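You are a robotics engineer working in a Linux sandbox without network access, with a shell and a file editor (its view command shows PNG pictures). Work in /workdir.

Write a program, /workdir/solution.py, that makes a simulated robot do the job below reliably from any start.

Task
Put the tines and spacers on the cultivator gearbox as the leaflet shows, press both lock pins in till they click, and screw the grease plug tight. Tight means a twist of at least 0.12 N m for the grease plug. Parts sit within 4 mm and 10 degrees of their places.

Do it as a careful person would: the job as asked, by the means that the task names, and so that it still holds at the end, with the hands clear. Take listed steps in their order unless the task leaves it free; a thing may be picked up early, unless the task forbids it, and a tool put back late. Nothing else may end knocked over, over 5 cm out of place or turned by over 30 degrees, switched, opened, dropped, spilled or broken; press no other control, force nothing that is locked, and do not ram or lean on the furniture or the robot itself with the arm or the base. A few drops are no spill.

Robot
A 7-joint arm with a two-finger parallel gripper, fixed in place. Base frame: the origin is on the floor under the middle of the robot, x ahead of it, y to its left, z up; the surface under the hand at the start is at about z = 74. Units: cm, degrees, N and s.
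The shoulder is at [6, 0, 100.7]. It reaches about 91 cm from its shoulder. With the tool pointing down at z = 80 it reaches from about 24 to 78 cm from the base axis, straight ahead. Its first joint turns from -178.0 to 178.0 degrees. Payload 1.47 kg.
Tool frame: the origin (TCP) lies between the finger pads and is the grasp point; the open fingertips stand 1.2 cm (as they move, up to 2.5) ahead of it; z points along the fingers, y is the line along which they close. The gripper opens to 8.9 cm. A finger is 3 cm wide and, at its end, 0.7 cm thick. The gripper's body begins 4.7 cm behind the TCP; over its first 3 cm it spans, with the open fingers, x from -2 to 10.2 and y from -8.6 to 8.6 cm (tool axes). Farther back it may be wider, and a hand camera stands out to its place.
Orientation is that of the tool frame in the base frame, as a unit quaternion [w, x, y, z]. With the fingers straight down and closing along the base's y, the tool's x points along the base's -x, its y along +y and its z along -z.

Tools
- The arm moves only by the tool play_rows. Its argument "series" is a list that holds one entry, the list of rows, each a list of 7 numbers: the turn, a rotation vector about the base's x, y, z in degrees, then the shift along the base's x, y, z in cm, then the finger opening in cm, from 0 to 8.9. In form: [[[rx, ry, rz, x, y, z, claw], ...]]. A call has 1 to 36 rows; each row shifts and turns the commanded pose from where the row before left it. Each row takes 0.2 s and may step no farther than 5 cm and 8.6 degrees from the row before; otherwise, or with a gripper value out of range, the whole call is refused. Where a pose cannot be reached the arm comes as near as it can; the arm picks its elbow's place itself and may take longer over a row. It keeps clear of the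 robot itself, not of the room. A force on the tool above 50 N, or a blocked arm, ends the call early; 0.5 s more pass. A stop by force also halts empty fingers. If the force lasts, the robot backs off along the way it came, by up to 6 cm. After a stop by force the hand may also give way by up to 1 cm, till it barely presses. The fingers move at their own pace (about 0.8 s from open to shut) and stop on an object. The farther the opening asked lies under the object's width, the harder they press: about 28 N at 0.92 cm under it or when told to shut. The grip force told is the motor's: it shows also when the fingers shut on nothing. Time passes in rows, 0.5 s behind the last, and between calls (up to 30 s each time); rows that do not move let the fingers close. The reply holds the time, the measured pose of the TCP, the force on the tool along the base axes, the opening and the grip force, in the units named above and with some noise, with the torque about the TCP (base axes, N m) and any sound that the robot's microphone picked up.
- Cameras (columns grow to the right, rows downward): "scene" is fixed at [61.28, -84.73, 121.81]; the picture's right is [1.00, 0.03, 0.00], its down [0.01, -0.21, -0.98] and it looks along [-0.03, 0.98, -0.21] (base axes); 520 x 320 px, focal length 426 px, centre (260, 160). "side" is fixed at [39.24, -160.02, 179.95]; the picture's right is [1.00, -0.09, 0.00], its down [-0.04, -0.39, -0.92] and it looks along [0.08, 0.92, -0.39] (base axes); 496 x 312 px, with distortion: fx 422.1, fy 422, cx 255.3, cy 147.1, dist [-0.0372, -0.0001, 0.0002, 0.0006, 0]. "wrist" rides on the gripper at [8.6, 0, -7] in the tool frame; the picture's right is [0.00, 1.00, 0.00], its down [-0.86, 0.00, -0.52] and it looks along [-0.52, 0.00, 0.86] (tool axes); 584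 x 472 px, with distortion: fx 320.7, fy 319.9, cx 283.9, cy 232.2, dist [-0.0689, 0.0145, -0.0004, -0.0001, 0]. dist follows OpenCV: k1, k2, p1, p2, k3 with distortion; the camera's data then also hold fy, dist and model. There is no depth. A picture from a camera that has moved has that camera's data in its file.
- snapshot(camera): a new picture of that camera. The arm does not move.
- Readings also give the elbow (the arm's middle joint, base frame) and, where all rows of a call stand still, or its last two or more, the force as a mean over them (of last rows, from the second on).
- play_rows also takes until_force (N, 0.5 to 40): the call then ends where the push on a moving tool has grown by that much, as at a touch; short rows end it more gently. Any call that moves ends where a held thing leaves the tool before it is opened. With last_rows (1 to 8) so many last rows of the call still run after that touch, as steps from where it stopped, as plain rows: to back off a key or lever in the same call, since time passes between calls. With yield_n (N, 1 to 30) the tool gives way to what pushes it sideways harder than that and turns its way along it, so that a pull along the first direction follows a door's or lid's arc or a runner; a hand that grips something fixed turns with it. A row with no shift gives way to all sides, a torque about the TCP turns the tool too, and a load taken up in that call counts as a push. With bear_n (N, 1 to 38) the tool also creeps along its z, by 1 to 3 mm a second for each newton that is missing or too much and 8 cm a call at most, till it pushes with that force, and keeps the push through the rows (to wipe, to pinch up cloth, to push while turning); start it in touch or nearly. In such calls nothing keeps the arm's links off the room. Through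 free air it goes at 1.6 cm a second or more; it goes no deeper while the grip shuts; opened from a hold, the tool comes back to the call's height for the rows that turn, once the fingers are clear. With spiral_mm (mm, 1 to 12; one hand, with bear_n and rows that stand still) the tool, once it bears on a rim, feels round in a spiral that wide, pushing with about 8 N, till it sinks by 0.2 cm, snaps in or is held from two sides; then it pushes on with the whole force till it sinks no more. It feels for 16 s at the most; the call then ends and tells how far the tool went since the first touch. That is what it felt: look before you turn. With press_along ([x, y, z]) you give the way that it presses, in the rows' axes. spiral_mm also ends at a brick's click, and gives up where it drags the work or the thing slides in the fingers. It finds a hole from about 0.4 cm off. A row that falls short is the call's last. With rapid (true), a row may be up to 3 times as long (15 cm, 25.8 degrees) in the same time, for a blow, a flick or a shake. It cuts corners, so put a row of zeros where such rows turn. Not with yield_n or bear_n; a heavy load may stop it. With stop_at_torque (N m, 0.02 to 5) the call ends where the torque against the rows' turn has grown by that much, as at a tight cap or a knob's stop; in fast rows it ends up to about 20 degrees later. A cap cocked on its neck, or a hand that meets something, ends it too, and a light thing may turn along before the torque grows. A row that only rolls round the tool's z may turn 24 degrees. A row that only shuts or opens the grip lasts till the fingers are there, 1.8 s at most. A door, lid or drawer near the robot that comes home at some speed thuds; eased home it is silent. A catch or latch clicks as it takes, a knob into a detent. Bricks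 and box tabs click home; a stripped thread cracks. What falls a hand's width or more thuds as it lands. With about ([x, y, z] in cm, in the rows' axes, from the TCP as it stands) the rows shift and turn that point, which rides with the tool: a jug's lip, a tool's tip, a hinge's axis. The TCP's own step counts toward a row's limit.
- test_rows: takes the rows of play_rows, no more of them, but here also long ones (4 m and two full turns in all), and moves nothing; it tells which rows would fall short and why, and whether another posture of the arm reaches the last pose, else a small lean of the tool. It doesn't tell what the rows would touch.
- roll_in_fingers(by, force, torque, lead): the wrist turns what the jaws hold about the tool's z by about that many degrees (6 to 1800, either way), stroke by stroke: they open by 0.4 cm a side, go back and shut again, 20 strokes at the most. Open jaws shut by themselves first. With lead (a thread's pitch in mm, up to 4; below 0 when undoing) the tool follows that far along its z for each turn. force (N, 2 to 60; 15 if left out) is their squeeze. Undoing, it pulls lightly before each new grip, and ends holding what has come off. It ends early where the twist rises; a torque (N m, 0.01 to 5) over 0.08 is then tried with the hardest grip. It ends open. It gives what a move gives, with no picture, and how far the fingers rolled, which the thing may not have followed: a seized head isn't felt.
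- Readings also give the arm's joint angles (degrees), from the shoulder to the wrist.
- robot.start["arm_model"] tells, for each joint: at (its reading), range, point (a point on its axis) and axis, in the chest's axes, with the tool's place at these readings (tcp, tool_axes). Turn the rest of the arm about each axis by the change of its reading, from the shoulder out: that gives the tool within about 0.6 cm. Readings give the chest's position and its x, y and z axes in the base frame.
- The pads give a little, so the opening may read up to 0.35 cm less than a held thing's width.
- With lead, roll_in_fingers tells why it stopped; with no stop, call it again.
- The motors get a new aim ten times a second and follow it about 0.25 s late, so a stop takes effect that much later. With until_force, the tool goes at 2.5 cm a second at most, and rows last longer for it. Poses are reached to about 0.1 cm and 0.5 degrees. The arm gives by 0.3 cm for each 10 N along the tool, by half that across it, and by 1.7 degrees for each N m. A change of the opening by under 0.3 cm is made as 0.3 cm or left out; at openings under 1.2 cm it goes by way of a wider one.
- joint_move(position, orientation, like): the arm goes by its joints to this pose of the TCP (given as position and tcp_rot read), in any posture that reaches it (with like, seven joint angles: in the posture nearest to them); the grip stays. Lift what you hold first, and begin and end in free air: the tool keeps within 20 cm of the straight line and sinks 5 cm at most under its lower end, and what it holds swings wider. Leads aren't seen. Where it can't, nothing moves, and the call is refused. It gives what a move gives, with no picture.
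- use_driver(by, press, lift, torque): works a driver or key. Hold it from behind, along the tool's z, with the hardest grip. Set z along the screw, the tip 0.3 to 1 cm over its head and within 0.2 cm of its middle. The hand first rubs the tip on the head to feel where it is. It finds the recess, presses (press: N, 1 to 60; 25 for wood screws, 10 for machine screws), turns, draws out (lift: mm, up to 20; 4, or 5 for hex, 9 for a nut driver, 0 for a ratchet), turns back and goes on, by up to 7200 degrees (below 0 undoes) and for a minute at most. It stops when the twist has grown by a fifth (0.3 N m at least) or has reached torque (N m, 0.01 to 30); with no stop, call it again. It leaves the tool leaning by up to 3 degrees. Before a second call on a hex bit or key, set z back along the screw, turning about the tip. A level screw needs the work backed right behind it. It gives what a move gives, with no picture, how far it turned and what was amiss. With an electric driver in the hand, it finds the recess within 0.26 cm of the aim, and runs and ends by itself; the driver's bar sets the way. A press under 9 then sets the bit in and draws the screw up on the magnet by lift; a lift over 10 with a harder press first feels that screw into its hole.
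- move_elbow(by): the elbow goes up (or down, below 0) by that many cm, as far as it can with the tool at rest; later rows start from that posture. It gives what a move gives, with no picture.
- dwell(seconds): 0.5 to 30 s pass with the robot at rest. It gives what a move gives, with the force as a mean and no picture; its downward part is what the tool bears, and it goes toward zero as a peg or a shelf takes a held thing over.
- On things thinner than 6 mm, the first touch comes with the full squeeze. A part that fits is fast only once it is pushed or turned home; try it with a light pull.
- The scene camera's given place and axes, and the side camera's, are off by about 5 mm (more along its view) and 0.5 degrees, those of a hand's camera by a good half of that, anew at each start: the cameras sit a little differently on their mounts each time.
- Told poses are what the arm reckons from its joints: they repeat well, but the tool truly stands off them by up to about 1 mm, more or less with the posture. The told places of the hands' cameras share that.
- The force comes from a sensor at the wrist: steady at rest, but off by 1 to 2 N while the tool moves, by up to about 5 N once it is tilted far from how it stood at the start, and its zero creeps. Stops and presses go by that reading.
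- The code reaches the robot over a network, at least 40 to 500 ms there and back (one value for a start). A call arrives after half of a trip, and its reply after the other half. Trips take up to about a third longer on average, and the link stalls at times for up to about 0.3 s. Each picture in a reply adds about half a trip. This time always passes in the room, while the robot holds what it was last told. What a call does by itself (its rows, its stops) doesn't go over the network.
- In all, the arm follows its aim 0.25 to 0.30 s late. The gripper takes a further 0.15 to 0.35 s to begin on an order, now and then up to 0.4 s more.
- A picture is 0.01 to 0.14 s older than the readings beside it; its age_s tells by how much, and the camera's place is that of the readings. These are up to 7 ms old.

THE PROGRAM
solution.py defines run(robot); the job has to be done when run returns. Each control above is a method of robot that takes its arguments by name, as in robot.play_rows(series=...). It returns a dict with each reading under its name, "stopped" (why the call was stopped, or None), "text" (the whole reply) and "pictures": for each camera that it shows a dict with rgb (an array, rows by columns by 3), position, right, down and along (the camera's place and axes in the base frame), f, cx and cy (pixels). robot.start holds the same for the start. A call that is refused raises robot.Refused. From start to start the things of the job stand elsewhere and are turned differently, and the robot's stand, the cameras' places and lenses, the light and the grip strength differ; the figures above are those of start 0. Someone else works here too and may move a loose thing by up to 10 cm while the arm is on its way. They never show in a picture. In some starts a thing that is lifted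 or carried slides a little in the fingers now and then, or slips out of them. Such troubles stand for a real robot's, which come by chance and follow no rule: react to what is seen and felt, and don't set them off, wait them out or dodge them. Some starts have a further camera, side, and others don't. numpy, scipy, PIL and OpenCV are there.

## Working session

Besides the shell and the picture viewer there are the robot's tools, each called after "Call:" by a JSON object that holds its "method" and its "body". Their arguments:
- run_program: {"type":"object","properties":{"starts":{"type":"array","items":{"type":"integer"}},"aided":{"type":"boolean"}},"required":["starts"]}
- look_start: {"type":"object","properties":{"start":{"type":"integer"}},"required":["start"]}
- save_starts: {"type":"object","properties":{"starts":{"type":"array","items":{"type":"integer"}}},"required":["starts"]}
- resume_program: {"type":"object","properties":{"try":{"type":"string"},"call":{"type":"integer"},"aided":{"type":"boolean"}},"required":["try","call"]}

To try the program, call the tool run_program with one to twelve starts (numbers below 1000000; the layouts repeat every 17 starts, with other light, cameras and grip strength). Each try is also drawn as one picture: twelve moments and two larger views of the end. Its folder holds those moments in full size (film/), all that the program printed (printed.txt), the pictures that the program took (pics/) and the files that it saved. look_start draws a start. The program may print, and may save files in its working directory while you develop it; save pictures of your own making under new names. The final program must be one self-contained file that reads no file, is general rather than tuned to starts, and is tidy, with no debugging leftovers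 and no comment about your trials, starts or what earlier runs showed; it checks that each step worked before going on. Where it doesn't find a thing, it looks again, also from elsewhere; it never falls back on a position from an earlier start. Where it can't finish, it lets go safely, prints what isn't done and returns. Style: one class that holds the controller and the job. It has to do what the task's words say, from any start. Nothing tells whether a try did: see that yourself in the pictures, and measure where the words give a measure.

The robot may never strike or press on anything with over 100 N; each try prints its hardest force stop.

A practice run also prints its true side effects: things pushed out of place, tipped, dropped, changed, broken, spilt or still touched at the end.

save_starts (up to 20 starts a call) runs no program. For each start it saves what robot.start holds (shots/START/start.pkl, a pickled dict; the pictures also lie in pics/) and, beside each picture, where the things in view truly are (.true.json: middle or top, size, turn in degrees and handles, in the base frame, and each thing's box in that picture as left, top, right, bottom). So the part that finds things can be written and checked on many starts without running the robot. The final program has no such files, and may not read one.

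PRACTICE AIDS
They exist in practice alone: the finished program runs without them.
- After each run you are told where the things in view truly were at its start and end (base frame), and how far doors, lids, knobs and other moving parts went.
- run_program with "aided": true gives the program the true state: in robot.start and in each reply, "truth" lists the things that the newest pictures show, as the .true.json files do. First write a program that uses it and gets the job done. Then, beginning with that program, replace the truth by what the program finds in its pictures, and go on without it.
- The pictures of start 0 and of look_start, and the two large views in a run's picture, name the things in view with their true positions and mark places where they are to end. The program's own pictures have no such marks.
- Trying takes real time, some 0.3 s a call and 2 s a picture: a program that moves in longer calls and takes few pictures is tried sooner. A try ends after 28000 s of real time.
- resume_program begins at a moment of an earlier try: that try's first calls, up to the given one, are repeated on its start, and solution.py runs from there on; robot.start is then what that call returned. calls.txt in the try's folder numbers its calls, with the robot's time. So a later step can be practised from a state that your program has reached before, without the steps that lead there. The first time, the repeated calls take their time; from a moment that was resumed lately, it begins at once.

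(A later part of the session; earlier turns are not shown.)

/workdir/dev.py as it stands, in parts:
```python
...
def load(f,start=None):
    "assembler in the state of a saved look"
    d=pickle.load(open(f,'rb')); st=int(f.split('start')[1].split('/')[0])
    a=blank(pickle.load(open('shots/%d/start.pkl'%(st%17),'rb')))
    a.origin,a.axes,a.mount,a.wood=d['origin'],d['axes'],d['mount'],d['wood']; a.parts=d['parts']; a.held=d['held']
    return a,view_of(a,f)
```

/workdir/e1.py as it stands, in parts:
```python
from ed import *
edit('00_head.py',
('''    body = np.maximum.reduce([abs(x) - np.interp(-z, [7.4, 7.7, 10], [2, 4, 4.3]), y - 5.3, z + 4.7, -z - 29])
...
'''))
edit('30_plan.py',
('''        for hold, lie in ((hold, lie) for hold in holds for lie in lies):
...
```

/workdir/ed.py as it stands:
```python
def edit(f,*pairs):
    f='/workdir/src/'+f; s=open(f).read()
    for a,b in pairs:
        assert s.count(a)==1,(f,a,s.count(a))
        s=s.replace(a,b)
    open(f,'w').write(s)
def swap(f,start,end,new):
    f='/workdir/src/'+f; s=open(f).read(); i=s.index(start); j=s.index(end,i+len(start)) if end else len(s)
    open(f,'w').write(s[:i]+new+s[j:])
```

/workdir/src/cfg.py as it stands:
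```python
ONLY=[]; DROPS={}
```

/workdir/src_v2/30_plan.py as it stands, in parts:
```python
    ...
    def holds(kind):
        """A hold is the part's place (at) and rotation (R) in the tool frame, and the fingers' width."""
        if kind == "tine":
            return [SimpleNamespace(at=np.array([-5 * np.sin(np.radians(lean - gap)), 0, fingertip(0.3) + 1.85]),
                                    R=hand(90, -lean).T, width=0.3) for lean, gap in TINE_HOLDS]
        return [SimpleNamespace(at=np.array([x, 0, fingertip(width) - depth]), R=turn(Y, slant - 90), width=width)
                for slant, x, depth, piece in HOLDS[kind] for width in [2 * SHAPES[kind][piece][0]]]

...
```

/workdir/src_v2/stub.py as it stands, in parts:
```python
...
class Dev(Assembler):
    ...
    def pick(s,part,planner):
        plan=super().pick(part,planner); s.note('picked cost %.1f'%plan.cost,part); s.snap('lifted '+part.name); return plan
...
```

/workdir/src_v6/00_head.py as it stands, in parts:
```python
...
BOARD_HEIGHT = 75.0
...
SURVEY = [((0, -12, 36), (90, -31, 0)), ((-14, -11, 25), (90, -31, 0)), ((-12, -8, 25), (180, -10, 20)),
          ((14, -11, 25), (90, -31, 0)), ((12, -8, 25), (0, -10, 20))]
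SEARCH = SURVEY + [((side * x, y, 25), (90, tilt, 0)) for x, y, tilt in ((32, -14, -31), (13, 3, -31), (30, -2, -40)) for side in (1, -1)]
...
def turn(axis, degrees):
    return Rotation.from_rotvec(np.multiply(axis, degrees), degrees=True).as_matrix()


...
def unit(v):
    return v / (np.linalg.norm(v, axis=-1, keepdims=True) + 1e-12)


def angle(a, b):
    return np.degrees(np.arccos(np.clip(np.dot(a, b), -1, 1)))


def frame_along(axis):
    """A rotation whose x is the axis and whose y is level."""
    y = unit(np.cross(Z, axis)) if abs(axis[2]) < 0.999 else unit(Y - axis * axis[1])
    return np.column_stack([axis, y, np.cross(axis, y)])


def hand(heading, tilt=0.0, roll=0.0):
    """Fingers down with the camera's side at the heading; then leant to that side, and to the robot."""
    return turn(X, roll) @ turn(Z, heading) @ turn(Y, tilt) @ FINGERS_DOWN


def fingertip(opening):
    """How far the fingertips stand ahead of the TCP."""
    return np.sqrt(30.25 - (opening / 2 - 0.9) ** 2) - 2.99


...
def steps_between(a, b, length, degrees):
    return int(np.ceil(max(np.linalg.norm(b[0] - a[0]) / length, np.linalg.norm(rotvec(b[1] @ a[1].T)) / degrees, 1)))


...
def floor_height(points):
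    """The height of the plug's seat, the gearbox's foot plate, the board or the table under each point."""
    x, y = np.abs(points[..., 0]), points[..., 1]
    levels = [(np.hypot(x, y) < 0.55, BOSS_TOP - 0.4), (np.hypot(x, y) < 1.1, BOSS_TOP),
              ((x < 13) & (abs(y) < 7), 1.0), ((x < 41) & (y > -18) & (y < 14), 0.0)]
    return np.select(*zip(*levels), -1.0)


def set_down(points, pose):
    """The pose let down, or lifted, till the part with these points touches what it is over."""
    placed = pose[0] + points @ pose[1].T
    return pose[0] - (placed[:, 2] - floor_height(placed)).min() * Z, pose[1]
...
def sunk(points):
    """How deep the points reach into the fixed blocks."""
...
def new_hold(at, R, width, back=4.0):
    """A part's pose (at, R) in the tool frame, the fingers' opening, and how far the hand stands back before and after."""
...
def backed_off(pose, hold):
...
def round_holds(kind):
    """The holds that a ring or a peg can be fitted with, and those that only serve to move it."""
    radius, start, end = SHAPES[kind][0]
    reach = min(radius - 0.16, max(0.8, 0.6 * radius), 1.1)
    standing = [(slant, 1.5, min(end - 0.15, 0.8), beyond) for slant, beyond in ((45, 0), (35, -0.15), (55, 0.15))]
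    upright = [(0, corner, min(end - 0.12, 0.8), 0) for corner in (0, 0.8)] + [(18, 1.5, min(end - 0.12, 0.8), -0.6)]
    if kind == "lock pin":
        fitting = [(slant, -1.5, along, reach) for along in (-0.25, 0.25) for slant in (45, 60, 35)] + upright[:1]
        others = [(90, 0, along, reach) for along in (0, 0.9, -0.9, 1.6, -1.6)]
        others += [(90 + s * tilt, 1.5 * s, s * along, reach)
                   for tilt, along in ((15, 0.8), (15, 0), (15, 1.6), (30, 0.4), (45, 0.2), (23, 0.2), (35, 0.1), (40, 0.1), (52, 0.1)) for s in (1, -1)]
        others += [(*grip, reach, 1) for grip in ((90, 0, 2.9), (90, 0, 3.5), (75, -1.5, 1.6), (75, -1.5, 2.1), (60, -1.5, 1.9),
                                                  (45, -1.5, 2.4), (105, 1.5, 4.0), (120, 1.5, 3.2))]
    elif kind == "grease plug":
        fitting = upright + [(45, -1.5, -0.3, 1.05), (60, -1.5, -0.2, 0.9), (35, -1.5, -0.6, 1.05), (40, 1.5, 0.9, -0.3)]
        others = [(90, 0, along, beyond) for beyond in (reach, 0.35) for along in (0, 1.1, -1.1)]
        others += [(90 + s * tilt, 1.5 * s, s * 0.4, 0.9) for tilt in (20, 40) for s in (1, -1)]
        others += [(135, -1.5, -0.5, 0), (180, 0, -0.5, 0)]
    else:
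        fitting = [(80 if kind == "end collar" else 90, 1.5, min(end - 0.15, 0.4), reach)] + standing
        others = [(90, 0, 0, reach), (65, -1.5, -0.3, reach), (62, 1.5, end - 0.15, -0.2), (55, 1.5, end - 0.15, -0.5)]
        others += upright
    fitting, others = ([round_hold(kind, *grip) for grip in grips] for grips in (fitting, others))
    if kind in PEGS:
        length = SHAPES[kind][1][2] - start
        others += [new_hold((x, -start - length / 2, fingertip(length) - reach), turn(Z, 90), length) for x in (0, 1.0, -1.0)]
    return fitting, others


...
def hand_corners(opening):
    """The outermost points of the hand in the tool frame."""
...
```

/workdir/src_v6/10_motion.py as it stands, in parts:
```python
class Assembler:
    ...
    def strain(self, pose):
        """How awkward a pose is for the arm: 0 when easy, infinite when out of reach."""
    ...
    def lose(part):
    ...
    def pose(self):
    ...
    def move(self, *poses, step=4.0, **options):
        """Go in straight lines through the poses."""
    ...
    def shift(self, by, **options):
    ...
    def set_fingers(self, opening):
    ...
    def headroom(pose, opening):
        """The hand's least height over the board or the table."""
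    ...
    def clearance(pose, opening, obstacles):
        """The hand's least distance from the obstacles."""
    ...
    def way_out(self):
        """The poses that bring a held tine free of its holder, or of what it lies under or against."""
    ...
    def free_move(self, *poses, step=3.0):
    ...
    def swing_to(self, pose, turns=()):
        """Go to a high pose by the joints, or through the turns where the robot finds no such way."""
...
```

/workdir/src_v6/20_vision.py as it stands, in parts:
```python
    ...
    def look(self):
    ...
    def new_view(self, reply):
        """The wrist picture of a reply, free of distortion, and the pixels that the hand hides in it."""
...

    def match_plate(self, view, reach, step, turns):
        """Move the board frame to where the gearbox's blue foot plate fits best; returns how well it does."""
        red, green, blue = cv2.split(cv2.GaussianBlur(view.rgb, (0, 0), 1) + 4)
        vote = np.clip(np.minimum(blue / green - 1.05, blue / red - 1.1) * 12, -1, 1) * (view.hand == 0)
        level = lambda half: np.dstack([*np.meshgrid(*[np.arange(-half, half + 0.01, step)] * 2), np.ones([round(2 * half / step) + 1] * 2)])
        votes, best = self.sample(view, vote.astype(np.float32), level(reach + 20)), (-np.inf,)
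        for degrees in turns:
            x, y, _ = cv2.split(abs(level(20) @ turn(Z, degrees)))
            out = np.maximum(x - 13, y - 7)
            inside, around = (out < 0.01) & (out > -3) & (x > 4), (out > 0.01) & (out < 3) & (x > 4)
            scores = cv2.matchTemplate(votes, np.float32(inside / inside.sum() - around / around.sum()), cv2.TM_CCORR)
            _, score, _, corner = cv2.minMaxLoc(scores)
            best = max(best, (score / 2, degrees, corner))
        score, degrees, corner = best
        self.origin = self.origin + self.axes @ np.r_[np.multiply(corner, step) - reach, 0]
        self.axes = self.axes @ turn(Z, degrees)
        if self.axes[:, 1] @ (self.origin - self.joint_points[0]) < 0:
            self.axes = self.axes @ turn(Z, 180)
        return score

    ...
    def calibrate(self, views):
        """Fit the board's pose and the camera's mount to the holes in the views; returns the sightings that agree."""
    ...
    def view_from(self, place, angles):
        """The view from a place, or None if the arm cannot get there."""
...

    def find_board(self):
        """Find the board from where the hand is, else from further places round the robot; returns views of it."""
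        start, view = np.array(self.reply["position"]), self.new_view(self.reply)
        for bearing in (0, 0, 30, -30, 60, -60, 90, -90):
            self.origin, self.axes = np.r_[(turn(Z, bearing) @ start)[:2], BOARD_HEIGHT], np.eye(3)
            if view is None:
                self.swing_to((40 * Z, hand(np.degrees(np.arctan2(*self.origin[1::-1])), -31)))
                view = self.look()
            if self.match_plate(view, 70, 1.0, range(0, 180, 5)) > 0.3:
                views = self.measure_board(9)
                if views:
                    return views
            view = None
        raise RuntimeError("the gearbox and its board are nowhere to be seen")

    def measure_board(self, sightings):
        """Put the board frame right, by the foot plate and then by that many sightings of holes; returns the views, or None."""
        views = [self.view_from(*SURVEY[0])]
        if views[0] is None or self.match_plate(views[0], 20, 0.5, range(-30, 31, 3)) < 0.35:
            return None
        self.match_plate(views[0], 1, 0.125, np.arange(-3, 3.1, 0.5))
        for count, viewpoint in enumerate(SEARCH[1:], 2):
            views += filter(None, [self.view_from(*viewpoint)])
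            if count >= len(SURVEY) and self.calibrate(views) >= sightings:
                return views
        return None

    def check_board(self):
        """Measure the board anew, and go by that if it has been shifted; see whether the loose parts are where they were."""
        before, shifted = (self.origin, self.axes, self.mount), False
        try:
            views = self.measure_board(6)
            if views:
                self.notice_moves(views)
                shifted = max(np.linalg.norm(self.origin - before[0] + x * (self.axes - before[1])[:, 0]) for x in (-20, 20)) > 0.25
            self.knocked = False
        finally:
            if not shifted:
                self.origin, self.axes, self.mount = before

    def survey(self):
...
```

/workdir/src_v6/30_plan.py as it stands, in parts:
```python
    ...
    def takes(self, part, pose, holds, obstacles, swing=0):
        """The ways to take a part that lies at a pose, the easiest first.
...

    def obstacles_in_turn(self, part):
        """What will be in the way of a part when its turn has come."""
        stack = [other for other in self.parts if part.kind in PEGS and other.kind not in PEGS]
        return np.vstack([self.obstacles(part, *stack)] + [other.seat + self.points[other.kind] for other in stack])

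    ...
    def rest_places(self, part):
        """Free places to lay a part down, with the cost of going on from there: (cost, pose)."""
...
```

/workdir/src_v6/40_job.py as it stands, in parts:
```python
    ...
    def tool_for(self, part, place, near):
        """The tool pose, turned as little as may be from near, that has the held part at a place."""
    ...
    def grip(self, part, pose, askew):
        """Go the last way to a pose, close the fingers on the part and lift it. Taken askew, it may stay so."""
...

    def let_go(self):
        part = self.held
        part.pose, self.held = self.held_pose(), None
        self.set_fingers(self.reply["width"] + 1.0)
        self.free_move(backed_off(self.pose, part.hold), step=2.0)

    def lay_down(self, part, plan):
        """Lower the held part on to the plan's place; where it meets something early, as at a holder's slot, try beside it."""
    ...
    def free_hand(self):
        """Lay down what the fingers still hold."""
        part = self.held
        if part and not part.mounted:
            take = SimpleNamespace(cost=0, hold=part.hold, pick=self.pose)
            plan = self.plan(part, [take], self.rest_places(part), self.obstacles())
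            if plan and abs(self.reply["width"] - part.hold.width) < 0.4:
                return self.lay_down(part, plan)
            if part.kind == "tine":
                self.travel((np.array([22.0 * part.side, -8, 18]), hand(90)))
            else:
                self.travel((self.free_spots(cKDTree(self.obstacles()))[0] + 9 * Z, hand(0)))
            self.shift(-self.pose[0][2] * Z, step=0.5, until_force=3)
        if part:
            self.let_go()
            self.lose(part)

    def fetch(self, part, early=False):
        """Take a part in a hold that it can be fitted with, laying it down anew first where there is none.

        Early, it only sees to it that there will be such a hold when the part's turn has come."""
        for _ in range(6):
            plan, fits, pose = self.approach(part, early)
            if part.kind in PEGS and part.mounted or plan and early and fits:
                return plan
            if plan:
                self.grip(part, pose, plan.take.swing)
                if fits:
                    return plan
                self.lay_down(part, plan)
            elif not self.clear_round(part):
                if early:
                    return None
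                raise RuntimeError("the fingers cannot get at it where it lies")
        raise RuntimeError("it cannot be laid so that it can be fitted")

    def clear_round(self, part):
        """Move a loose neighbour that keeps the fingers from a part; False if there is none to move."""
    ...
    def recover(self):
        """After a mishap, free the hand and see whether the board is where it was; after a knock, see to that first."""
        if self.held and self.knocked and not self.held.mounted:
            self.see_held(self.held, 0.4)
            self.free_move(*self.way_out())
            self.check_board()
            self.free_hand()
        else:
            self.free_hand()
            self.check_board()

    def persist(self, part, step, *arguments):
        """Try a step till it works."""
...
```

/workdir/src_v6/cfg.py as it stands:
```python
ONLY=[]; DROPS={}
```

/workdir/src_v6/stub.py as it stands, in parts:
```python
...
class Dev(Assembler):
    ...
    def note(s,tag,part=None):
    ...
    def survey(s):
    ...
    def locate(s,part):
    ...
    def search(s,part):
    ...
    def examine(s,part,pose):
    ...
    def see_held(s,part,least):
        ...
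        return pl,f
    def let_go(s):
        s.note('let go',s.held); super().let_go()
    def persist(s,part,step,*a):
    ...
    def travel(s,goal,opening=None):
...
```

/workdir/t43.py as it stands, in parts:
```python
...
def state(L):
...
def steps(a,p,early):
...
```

```bash
cd /workdir && cat > e10.py <<'EOF'
from ed import *
swap('20_vision.py','    def find_board(self):','    def check_board(self):','''    def find_board(self):
        """Find the board from where the hand is, else from further places round the robot; returns views of it."""
        start = np.array(self.reply["position"])
        for bearing in (None, 0, 30, -30, 60, -60, 90, -90):
            self.origin, self.axes, self.mount = np.r_[(turn(Z, bearing or 0) @ start)[:2], BOARD_HEIGHT], np.eye(3), np.zeros(6)
            try:
                if bearing is not None:
                    self.swing_to((40 * Z, hand(np.degrees(np.arctan2(*self.origin[1::-1])), -31)))
                view = self.new_view(self.reply) if bearing is None else self.look()
                views = self.match_plate(view, 70, 1.0, 5) > 0.3 and self.measure_board(9)
                if views:
                    return views
            except RuntimeError as trouble:
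                print("looking for the board:", trouble)
        raise RuntimeError("the gearbox and its board are nowhere to be seen")

    def view_plate(self):
        """A view of the foot plate from straight above, with the board frame put on it; or None."""
        for _ in range(3):
            origin, axes, view = self.origin, self.axes, self.view_from(*SURVEY[0])
            if view is None or self.match_plate(view, 20, 0.5, 3) < 0.35:
                return None
            if np.linalg.norm(self.origin - origin) < 8 and angle(self.axes[:, 0], axes[:, 0]) < 20:
                self.match_plate(view, 1, 0.125, 0.5, 3)
                return view
        return None

    def measure_board(self, sightings):
        """Put the board frame right, by the foot plate and then by that many sightings of holes; returns the views, or None."""
        views = [self.view_plate()]
        for count, viewpoint in enumerate(SEARCH[1:] if views[0] else [], 2):
            views += filter(None, [self.view_from(*viewpoint)])
            agreeing = self.calibrate(views) if count >= len(SURVEY) else 1
            if agreeing >= sightings:
                return views
            if not agreeing:
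                break
        return None

''')
edit('20_vision.py',('def match_plate(self, view, reach, step, turns):','def match_plate(self, view, reach, step, turn_step, most_turn=90):'),
 ('for degrees in turns:','for degrees in np.arange(-most_turn, most_turn + 0.1, turn_step):'))
edit('30_plan.py',('''    def obstacles_in_turn(self, part):''','''    def pushes(self, placed, tree):
        """The level shifts that are free for a part with these points, those that end in most room first."""
        gap, heights, found = min(0.3, tree.query(placed)[0].min() - 0.05), np.arange(16.0), []
        for way in turn(Z, np.arange(0, 360, 15)[:, None]) @ X:
            options = []
            for far in np.arange(0.5, 8.1, 0.5):
                moved = placed + far * way
                if (tree.query(moved)[0].min() < gap or floor_height(moved).max() > placed[:, 2].min() + 0.2
                        or moved[:, 1].min() < min(-16, placed[:, 1].min())):
                    break
                room = (tree.query(moved.mean(0) + np.outer(heights, Z))[0] / (3 + 0.4 * heights)).min()
                options += [(0.02 * far - min(room, 1), far * way)] * int(far >= 1.5)
            found += sorted(options, key=lambda option: option[0])[:1]
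        return [push for _, push in sorted(found, key=lambda option: option[0])]

    def behind(self, placed, way, R, aside):
        """The pose that has the shut fingertips low behind a part with these points, or None if they would miss it."""
        corners = hand_corners(0) @ R.T
        lowest = corners[corners[:, 2] < corners[:, 2].min() + 0.6].mean(0)
        for back in np.arange(0, 12, 0.25):
            position = placed.mean(0) + aside * np.cross(Z, way) - back * way - lowest
            position[2] += 0.2 - self.headroom((position, R), 0)
            if self.clearance((position, R), 0, placed) > 0.25:
                return (position, R) if back > 0.5 else None
        return None

    def plan_nudge(self, part):
        """Where the shut fingertips begin, and how they go, to push a part into the open; or None."""
        placed, obstacles = part.pose[0] + self.points[part.kind] @ part.pose[1].T, self.obstacles(part)
        obstacles = obstacles[np.linalg.norm(obstacles - part.pose[0], axis=1) < 35]
        leans = [np.eye(3)] + [turn(turn(Z, side) @ X, lean) for lean in (20, 40) for side in range(0, 360, 45)]
        for push in self.pushes(placed, cKDTree(obstacles)):
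            for R, aside in ((lean @ hand(heading), aside) for aside in (0, 1, -1) for lean in leans for heading in range(0, 360, 30)):
                start = self.behind(placed, unit(push), R, aside)
                if start and all(steps_between(missed, start, 0.7, 12) > 1 for missed in part.missed):
                    poses = [(start[0] + t * push - back * R[:, 2], R) for back in (0, 2, 4) for t in (0, 1, 0.25, 0.5, 0.75)]
                    if (all(min(self.headroom(pose, 0), self.clearance(pose, 0, obstacles)) > 0.15 for pose in poses)
                            and max(self.strain(pose) for pose in poses[:2] + poses[10:12]) < 2):
                        return start, push
        return None

    def obstacles_in_turn(self, part):'''))
edit('40_job.py',('''            elif not self.clear_round(part):
                if early:
                    return None
                raise RuntimeError("the fingers cannot get at it where it lies")
        raise RuntimeError("it cannot be laid so that it can be fitted")
''','''            elif not self.clear_round(part) and not self.nudge(part):
                break
        if not early:
            raise RuntimeError("the fingers cannot get at it where it lies")
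        return None

    def nudge(self, part):
        """Push a part that the fingers cannot get round into the open; False if there is no room even for that."""
        plan = None if part.mounted else self.plan_nudge(part)
        if plan is None:
            return False
        (position, R), push = plan
        part.missed.append((position, R))
        self.travel((position - 4 * R[:, 2], R), 0.0)
        if not self.move((position, R), step=0.4, until_force=3):
            self.move((position + push, R), step=0.2, until_force=4)
            part.pose = (part.pose[0] + (self.pose[0] - position) * (1, 1, 0), part.pose[1])
        self.lose(part)
        self.free_move((self.pose[0] - 4 * R[:, 2], R), step=1.0)
        return True
'''),
('''            self.shift(-self.pose[0][2] * Z, step=0.5, until_force=3)
        if part:
            self.let_go()
            self.lose(part)
''','''        if part:
            self.put_down_here()

    def put_down_here(self):
        """Lower the held part till it touches, unless it is on the gearbox, and let go of it."""
        part = self.held
        if not part.mounted:
            self.shift(-self.pose[0][2] * Z, step=0.5, until_force=3)
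        try:
            self.let_go(2.5 if self.holds_tine and not part.mounted else 1.0)
        finally:
            self.lose(part)
'''),
('''    def let_go(self):''','''    def let_go(self, play=1.0):'''),
('''self.set_fingers(self.reply["width"] + 1.0)''','''self.set_fingers(self.reply["width"] + play)'''),
('''            self.see_held(self.held, 0.4)
            self.free_move(*self.way_out())
            self.check_board()
            self.free_hand()
''','''            self.see_held(self.held, 0.4)
            try:
                self.free_move(*self.way_out())
            except RuntimeError:
                if self.held:
                    self.put_down_here()
            self.check_board()
            self.free_hand()
'''))
edit('stub.py',('''    def let_go(s):
        s.note('let go',s.held); super().let_go()''','''    def let_go(s,*a):
        s.note('let go',s.held); super().let_go(*a)
    def plan_nudge(s,part):
        r=super().plan_nudge(part); s.note('TROUBLE nudge from %s %s'%(part.pose[0],r and (r[0][0],r[1],angle(-r[0][1][:,2],Z))),part); return r'''))
EOF
python e10.py
cat > t53.py <<'EOF'
from t43 import *
def trial(n):
    rng=np.random.default_rng(n); a=state(n%17)
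    k=[12,13,14,0,3,6,11,12,13][n%9]; p=a.parts[k]
    for q in a.parts[:min(k,12)]: q.pose=(q.seat,np.eye(3)); q.mounted=True
    for q in a.parts[12:k]: q.pose=(q.seat,frame_along(-Z)); q.mounted=True
    p.pose=None; tree=cKDTree(a.obstacles())
    while True:
        xy=rng.uniform((-26,-22),(26,8)) if n%2 else rng.uniform((-18,-18),(18,-7))
        R=frame_along(-Z) if p.kind!='lock pin' and rng.random()<0.6 else turn(Z,rng.uniform(0,360))
        q=set_down(a.points[p.kind],(np.r_[xy,3],R)); P=q[0]+a.points[p.kind]@R.T
        if tree.query(P)[0].min()>0.2 and np.ptp(floor_height(P))==0 and P[:,2].min()<1.1 and sunk(P)<0: break
    p.pose=q; out=''
    for i in range(4):
        s=steps(a,p,False)
        if 'NONE' not in s and 'LOOP' not in s: break
        t=time.process_time(); r=a.plan_nudge(p)
        if not r: out+=' NO NUDGE %.0fs'%(time.process_time()-t); break
        out+=' nudge%s l%.0f %.0fs'%(r[1][:2].round(1),angle(-r[0][1][:,2],Z),time.process_time()-t); p.missed.append(r[0]); p.pose=set_down(a.points[p.kind],(p.pose[0]+r[1],p.pose[1]))
    return n,out and '%s %s ax%s %s -> %s'%(p.kind,q[0].round(1),q[1][:,0].round(1),out,s)
if __name__=='__main__':
    with Pool(2) as P:
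        for n,o in P.imap(trial,range(int(sys.argv[1]),int(sys.argv[2]))):
            if o: print(n,'L%d'%(n%17),o,flush=True)
EOF
export OMP_NUM_THREADS=1
python - <<'EOF'
from dev import *
a,v=load('runs/033_start64/070_survey.pkl'); p=a.parts[13]; print(p.pose[0]); t=time.time(); r=a.plan_nudge(p); print(r,time.time()-t)
EOF
time timeout 500 python t53.py 0 90
```

```text
[-11.77 -12.04   0.63]
((array([-9.53, -9.81, 16.5 ]), array([[ 0.66,  0.38, -0.64],
       [ 0.5 , -0.87,  0.  ],
       [-0.56, -0.32, -0.77]])), array([-2.83, -2.83,  0.  ])) 0.7584631443023682
7 L7 lock pin [6.5 4.9 1.6] ax[ 0.2 -1.   0. ]  NO NUDGE 22s -> NONE
15 L15 end collar [10.   2.5  1.5] ax[-0. -0. -1.]  NO NUDGE 31s -> NONE
17 L0 lock pin [-3.7 -3.7  1.6] ax[-0.1 -1.   0. ]  nudge[-0.4 -1.4] l20 0s -> (5.4)3.7
46 L12 lock pin [ 8.9 -8.3  0.6] ax[-1.  0.  0.]  nudge[-4.  0.] l20 2s nudge[-1.5  0. ] l40 2s nudge[-2.2 -1.3] l20 0s nudge[-1.5  0. ] l40 1s -> NONE
59 L8 long spacer [4.6 2.8 2.5] ax[-0. -0. -1.]  nudge[-0.4  1.4] l40 3s nudge[1.1 1.1] l0 0s nudge[-0.4 -1.4] l40 9s nudge[-0.4  1.4] l40 1s -> NONE
61 L10 lock pin [-6.5  1.2  1.6] ax[-0.5 -0.9  0. ]  NO NUDGE 30s -> NONE
89 L4 lock pin [3.9 1.1 1.6] ax[-0.1 -1.   0. ]  nudge[0.9 3.4] l40 0s nudge[-1.3  0.7] l40 3s nudge[1.4 0.4] l40 1s nudge[ 0.8 -1.3] l40 15s -> NONE
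real	6m11.342s
user	11m33.857s
sys	0m0.487s
```

```bash
cd /workdir && python - <<'EOF'
from ed import *
edit('30_plan.py',('''        corners = hand_corners(0) @ R.T
        lowest = corners[corners[:, 2] < corners[:, 2].min() + 0.6].mean(0)
''','''        corners = hand_corners(0) @ R.T
        lowest = corners[corners[:, 2] < corners[:, 2].min() + 0.6]
'''),
('''- back * way - lowest
            position[2] += 0.2 - self.headroom((position, R), 0)
''','''- back * way - lowest.mean(0)
            position[2] = min(floor_height(position + lowest).max(), 1.0) + 0.2 - lowest[:, 2].min()
'''))
EOF
export OMP_NUM_THREADS=1
python - <<'EOF'
from t43 import *
a,v=load('runs/033_start64/070_survey.pkl'); p=a.parts[13]; print(p.pose[0]); t=time.time(); r=a.plan_nudge(p); print(r,time.time()-t)
a=state(12); p=a.parts[13]
for q in a.parts[:12]: q.pose=(q.seat,np.eye(3)); q.mounted=True
a.parts[12].pose=(a.parts[12].seat,frame_along(-Z)); print(a.parts[14].pose[0])
for xy in ((8.9,-8.3),(4.9,-8.3),(3.4,-8.3),(1.2,-9.6),(-0.3,-9.6)):
    p.pose=(np.array([*xy,0.635]),turn(Z,180)); p.moves=0
    ob=a.obstacles(p); tk=a.takes(p,p.pose,a.holds[p.kind],ob)
    print(xy,len(tk),[round(t.cost,1) for t in tk[:5]],[(round(c,1),q[0][:2].round()) for c,q in a.rest_places(p)[:3]],steps(a,p,False))
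EOF
```

```text
[-11.77 -12.04   0.63]
((array([-10.08,  -8.72,   3.11]), array([[-0.34, -0.82,  0.45],
       [-0.71,  0.54,  0.45],
       [-0.62, -0.17, -0.77]])), array([-2.83, -2.83,  0.  ])) 1.099668025970459
[  3.97 -11.32   1.23]
(8.9, -8.3) 0 [] [(np.float64(0.5), array([ -4., -14.])), (np.float64(0.6), array([-15., -15.])), (np.float64(0.6), array([ 15., -15.]))] NONE
(4.9, -8.3) 0 [] [(np.float64(0.5), array([ -4., -14.])), (np.float64(0.6), array([-15., -15.])), (np.float64(0.6), array([ 15., -15.]))] NONE
(3.4, -8.3) 0 [] [(np.float64(0.5), array([ -4., -14.])), (np.float64(0.6), array([-15., -15.])), (np.float64(0.6), array([ 15., -15.]))] NONE
(1.2, -9.6) 0 [] [(np.float64(0.5), array([ -4., -14.])), (np.float64(0.6), array([-15., -15.])), (np.float64(0.6), array([ 15., -15.]))] NONE
(-0.3, -9.6) 0 [] [(np.float64(0.5), array([ -4., -14.])), (np.float64(0.6), array([-15., -15.])), (np.float64(0.6), array([ 15., -15.]))] (3.9 sw-47)3.0
```

```bash
cd /workdir && grep -h "w4.1" runs/0[2-3]*/log.txt | head; grep -l "w4.1" runs/0*/log.txt; grep -h "w2.2" runs/0[2-3]*/log.txt | head -5; grep -c "located NONE" runs/03[0-3]*/log.txt | grep -v ':0'
```

```text
    plan right lock pin False 1.9/3.0 w4.1 o5.7 sl90 sw0 [ -5.4  -14.69   0.66]
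runs/025_start14/log.txt
runs/031_start10/log.txt:2
runs/031_start7/log.txt:1
runs/033_start59/log.txt:1
runs/033_start62/log.txt:1
runs/033_start64/log.txt:1
```

```bash
cd /workdir && python - <<'EOF'
from ed import *
edit('00_head.py',('''        others += [new_hold((x, -start - length / 2, fingertip(length) - reach), turn(Z, 90), length) for x in (0, 1.0, -1.0)]
''','''        others += [new_hold((x, -start - length / 2, fingertip(length) - beyond), turn(Z, 90), length)
                   for x, beyond in ((0, reach), (1.0, reach), (-1.0, reach), (1.05, reach - 0.2), (-1.05, reach - 0.2))]
'''))
EOF
cat > src/exp.py <<'EOF'

def run(robot):
    global LOG,RNG
    LOG=open('log.txt','w'); RNG=np.random.default_rng(0)
    a=Dev(robot); a.survey()
    for p in a.parts[12:]:
        for k in range(2):
            a.search(p) if p.pose is None else a.examine(p,p.pose)
            try: a.nudge(p)
            except RuntimeError as e: a.note('TROUBLE '+str(e),p)
        a.search(p)
    for p in a.parts[12:14]:
        allh=a.holds[p.kind]
        try:
            ob=a.obstacles(p); takes=a.takes(p,p.pose,allh[-4:],ob)
            keep=a.best_pose
            pl=a.plan(p,takes,a.rest_places(p),ob)
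            if not pl: a.note('no plan',p); continue
            t=pl.take; a.travel(backed_off(t.pick,t.hold),t.opening); a.locate(p); p.hold=t.hold
            pose=a.tool_for(p,p.pose,t.pick[1])
            a.grip(p,pose,0); a.note('gripped',p); a.lay_down(p,pl)
        except RuntimeError as e: a.note('TROUBLE '+str(e),p); a.recover()
        if p.pose is None: a.search(p)
EOF
./mk.sh src/stub.py src/cfg.py src/exp.py; export OMP_NUM_THREADS=1; python - <<'EOF'
from t43 import *
a=state(12); p=a.parts[13]
for q in a.parts[:12]: q.pose=(q.seat,np.eye(3)); q.mounted=True
a.parts[12].pose=(a.parts[12].seat,frame_along(-Z)); print(a.parts[14].pose[0])
for xy in ((8.9,-8.3),(4.9,-8.3),(3.4,-8.3),(1.2,-9.6),(-0.3,-9.6)):
    p.pose=(np.array([*xy,0.635]),turn(Z,180)); p.moves=0
    ob=a.obstacles(p); tk=a.takes(p,p.pose,a.holds[p.kind],ob)
    print(xy,len(tk),[round(t.cost,1) for t in tk[:5]],steps(a,p,False))
EOF
```

```text
[  3.97 -11.32   1.23]
(8.9, -8.3) 1 [np.float64(6.5)] (8.2)2.0
(4.9, -8.3) 2 [np.float64(6.0), np.float64(6.2)] (7.5)1.7
(3.4, -8.3) 2 [np.float64(6.7), np.float64(6.9)] (8.0)1.7
(1.2, -9.6) 0 [] NONE
(-0.3, -9.6) 2 [np.float64(5.1), np.float64(6.0)] (6.8)2.0
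```

Call:
{"method": "run_program", "body": {"starts": [61,3,12,7], "aided": true}}

```text
start 61: the program ran to its end; ended at 299 s after 132 calls; force stops 0; side effects: none; picture: runs/034_start61/film.png
truly, at the start (base frame, cm): dust cap middle [11.4, 44.6, 77.3], turned -135.0 degrees; short spacer middle [7.1, 48.8, 76.3], turned -135.0 degrees; star tine middle [15.9, 61.8, 82.7], turned 45.0 degrees; long spacer middle [2.4, 53.6, 76.3], turned -135.0 degrees; star tine middle [9.5, 68.2, 82.7], turned 45.0 degrees; end collar middle [-2.3, 58.2, 76.7], turned -135.0 degrees; dust cap middle [37.5, 18.4, 77.3], turned -135.0 degrees; short spacer middle [41.8, 14.2, 76.3], turned -135.0 degrees; star tine middle [54.8, 22.9, 82.7], turned 45.0 degrees; long spacer middle [46.5, 9.4, 76.3], turned -135.0 degrees; star tine middle [61.1, 16.6, 82.7], turned 45.0 degrees; end collar middle [51.2, 4.8, 76.7], turned -135.0 degrees; lock pin middle [19.2, 34.4, 75.6], turned 87.0 degrees; lock pin middle [27.3, 25.2, 75.6], turned 5.0 degrees; grease plug middle [27.3, 32.4, 76.1], turned -98.0 degrees; cultivator gearbox middle [34.7, 41.7, 83.6], turned -45.0 degrees
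truly, at the end (base frame, cm): dust cap middle [11.4, 44.6, 77.3], turned -135.0 degrees; short spacer middle [7.1, 48.8, 76.3], turned -135.0 degrees; star tine middle [15.9, 61.8, 82.7], turned 45.0 degrees; long spacer middle [2.4, 53.6, 76.3], turned -135.0 degrees; star tine middle [9.5, 68.2, 82.7], turned 45.0 degrees; end collar middle [-2.3, 58.2, 76.7], turned -135.0 degrees; dust cap middle [37.5, 18.4, 77.3], turned -135.0 degrees; star tine middle [54.8, 22.9, 82.7], turned 45.0 degrees; star tine middle [61.1, 16.6, 82.7], turned 45.0 degrees; lock pin middle [19.9, 35.0, 75.6], turned 59.0 degrees; lock pin middle [27.6, 25.7, 75.7], turned 15.0 degrees; grease plug middle [28.5, 31.0, 76.1], turned -99.0 degrees; tine kit board middle [32.2, 39.2, 78.3], turned -45.0 degrees; cultivator gearbox middle [34.7, 41.7, 83.6], turned -45.0 degrees

start 3: the program ran to its end; ended at 262 s after 148 calls; force stops 0; side effects: none; picture: runs/034_start3/film.png
truly, at the start (base frame, cm): dust cap middle [22.0, 41.1, 77.3], turned -135.0 degrees; short spacer middle [17.7, 45.3, 76.3], turned -135.0 degrees; star tine middle [26.5, 58.3, 82.7], turned 45.0 degrees; long spacer middle [13.0, 50.0, 76.3], turned -135.0 degrees; star tine middle [20.1, 64.7, 82.7], turned 45.0 degrees; end collar middle [8.3, 54.7, 76.7], turned -135.0 degrees; dust cap middle [48.1, 14.9, 77.3], turned -135.0 degrees; short spacer middle [52.4, 10.7, 76.3], turned -135.0 degrees; star tine middle [65.4, 19.4, 82.7], turned 45.0 degrees; long spacer middle [57.1, 5.9, 76.3], turned -135.0 degrees; star tine middle [71.7, 13.1, 82.7], turned 45.0 degrees; end collar middle [61.8, 1.3, 76.7], turned -135.0 degrees; lock pin middle [29.8, 21.7, 74.7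], turned 3.0 degrees; lock pin middle [41.2, 17.3, 75.6], turned 93.0 degrees; grease plug middle [37.3, 21.4, 76.1], turned 10.0 degrees; cultivator gearbox middle [45.2, 38.2, 83.6], turned -45.0 degrees
truly, at the end (base frame, cm): dust cap middle [22.0, 41.1, 77.3], turned -135.0 degrees; short spacer middle [17.7, 45.3, 76.3], turned -135.0 degrees; star tine middle [26.5, 58.3, 82.7], turned 45.0 degrees; long spacer middle [13.0, 50.0, 76.3], turned -135.0 degrees; star tine middle [20.1, 64.7, 82.7], turned 45.0 degrees; end collar middle [8.3, 54.7, 76.7], turned -135.0 degrees; dust cap middle [48.1, 14.9, 77.3], turned -135.0 degrees; short spacer middle [52.4, 10.7, 76.3], turned -135.0 degrees; star tine middle [65.4, 19.4, 82.7], turned 45.0 degrees; long spacer middle [57.1, 5.9, 76.3], turned -135.0 degrees; star tine middle [71.7, 13.1, 82.7], turned 45.0 degrees; end collar middle [61.8, 1.3, 76.7], turned -135.0 degrees; lock pin middle [43.0, 17.1, 75.7], turned 165.0 degrees; grease plug middle [38.3, 23.3, 76.1], turned 11.0 degrees; tine kit board middle [42.8, 35.7, 78.3], turned -45.0 degrees; cultivator gearbox middle [45.2, 38.2, 83.6], turned -45.0 degrees

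start 12: the program ran to its end; ended at 352 s after 154 calls; force stops 0; side effects: none; picture: runs/034_start12/film.png
truly, at the start (base frame, cm): dust cap middle [32.6, 44.6, 77.3], turned -135.0 degrees; short spacer middle [28.3, 48.8, 76.3], turned -135.0 degrees; star tine middle [37.1, 61.8, 82.7], turned 45.0 degrees; star tine middle [30.7, 68.2, 82.7], turned 45.0 degrees; dust cap middle [58.7, 18.4, 77.3], turned -135.0 degrees; short spacer middle [63.0, 14.2, 76.3], turned -135.0 degrees; star tine middle [76.0, 22.9, 82.7], turned 45.0 degrees; long spacer middle [67.7, 9.4, 76.3], turned -135.0 degrees; star tine middle [82.3, 16.6, 82.7], turned 45.0 degrees; end collar middle [72.4, 4.8, 76.7], turned -135.0 degrees; lock pin middle [43.5, 38.8, 75.6], turned 97.0 degrees; lock pin middle [56.1, 24.7, 75.6], turned 5.0 degrees; grease plug middle [49.3, 30.0, 76.2], turned 63.0 degrees
truly, at the end (base frame, cm): dust cap middle [32.6, 44.6, 77.3], turned -135.0 degrees; star tine middle [37.1, 61.8, 82.7], turned 45.0 degrees; star tine middle [30.7, 68.2, 82.7], turned 45.0 degrees; dust cap middle [58.7, 18.4, 77.3], turned -135.0 degrees; star tine middle [76.0, 22.9, 82.7], turned 45.0 degrees; long spacer middle [67.7, 9.4, 76.3], turned -135.0 degrees; star tine middle [82.3, 16.6, 82.7], turned 45.0 degrees; end collar middle [72.4, 4.8, 76.7], turned -135.0 degrees; lock pin middle [41.4, 34.9, 75.7], turned 105.0 degrees; lock pin middle [34.5, 40.2, 75.6], turned -74.0 degrees; tine kit board middle [53.4, 39.2, 78.3], turned -45.0 degrees; cultivator gearbox middle [55.9, 41.7, 83.6], turned -45.0 degrees; camshaft middle [37.3, 58.5, 48.2], turned -45.0 degrees; engine block middle [63.3, 49.1, 53.0], turned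 -45.0 degrees; engine kit board middle [61.7, 47.5, 46.6], turned -45.0 degrees

start 7: the program crashed; ended at 85 s after 33 calls; force stops 0; side effects: none; picture: runs/034_start7/film.png
truly, at the start (base frame, cm): dust cap middle [22.0, 55.2, 77.3], turned -135.0 degrees; short spacer middle [17.7, 59.4, 76.3], turned -135.0 degrees; star tine middle [26.5, 72.4, 82.7], turned 45.0 degrees; long spacer middle [13.0, 64.2, 76.3], turned -135.0 degrees; star tine middle [20.1, 78.8, 82.7], turned 45.0 degrees; end collar middle [8.3, 68.8, 76.7], turned -135.0 degrees; dust cap middle [48.1, 29.0, 77.3], turned -135.0 degrees; short spacer middle [52.4, 24.8, 76.3], turned -135.0 degrees; star tine middle [65.4, 33.5, 82.7], turned 45.0 degrees; long spacer middle [57.1, 20.1, 76.3], turned -135.0 degrees; star tine middle [71.7, 27.2, 82.7], turned 45.0 degrees; end collar middle [61.8, 15.4, 76.7], turned -135.0 degrees; lock pin middle [26.7, 44.3, 75.6], turned 29.0 degrees; lock pin middle [53.4, 59.7, 75.6], turned -27.0 degrees; grease plug middle [37.2, 39.7, 76.1], turned 114.0 degrees
truly, at the end (base frame, cm): dust cap middle [22.0, 55.2, 77.3], turned -135.0 degrees; short spacer middle [17.7, 59.4, 76.3], turned -135.0 degrees; star tine middle [26.5, 72.4, 82.7], turned 45.0 degrees; long spacer middle [13.0, 64.2, 76.3], turned -135.0 degrees; star tine middle [20.1, 78.8, 82.7], turned 45.0 degrees; end collar middle [8.3, 68.8, 76.7], turned -135.0 degrees; dust cap middle [48.1, 29.0, 77.3], turned -135.0 degrees; short spacer middle [52.4, 24.8, 76.3], turned -135.0 degrees; star tine middle [65.4, 33.5, 82.7], turned 45.0 degrees; long spacer middle [57.1, 20.1, 76.3], turned -135.0 degrees; star tine middle [71.7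, 27.2, 82.7], turned 45.0 degrees; end collar middle [61.8, 15.4, 76.7], turned -135.0 degrees; lock pin middle [53.1, 59.9, 75.6], turned -23.0 degrees; grease plug middle [37.2, 39.7, 76.1], turned 114.0 degrees; cultivator gearbox middle [45.3, 52.3, 83.6], turned -45.0 degrees; tine leaflet middle [68.5, 69.2, 87.3], turned -56.0 degrees
Traceback (most recent call last):
  File "solution.py", line 1736, in run
    a.search(p) if p.pose is None else a.examine(p,p.pose)
    ~~~~~~~~^^^
  File "solution.py", line 1688, in search
    s.tag='search '+part.name; s.note('search',part); super().search(part)
                                                      ~~~~~~~~~~~~~~^^^^^^
  File "solution.py", line 1081, in search
    if part.last and (at_rest or self.off_seat(part, part.last[0]) < 2) and self.examine(part, part.last):
                                                                            ~~~~~~~~~~~~^^^^^^^^^^^^^^^^^
  File "solution.py", line 1690, in examine
    t=s.tag; s.tag='examine '+part.name; r=super().examine(part,pose); s.tag=t
                                           ~~~~~~~~~~~~~~~^^^^^^^^^^^
  File "solution.py", line 1045, in examine
    views, part.pose = self.close_views(part, guess[0]), None
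                       ~~~~~~~~~~~~~~~~^^^^^^^^^^^^^^^^
  File "solution.py", line 1038, in close_views
    views.append(self.view_from(pose[0], (heading, tilt)))
                 ~~~~~~~~~~~~~~^^^^^^^^^^^^^^^^^^^^^^^^^^
  File "solution.py", line 747, in view_from
    self.travel(pose, None if self.held else 8.9)
    ~~~~~~~~~~~^^^^^^^^^^^^^^^^^^^^^^^^^^^^^^^^^^
  File "solution.py", line 1721, in travel
    return super().travel(goal,opening)
           ~~~~~~~~~~~~~~^^^^^^^^^^^^^^
  File "solution.py", line 602, in travel
    self.free_move(*self.way_to(goal))
    ~~~~~~~~~~~~~~^^^^^^^^^^^^^^^^^^^^
  File "solution.py", line 621, in free_move
    raise RuntimeError("the arm fell short of a pose")
RuntimeError: the arm fell short of a pose
```

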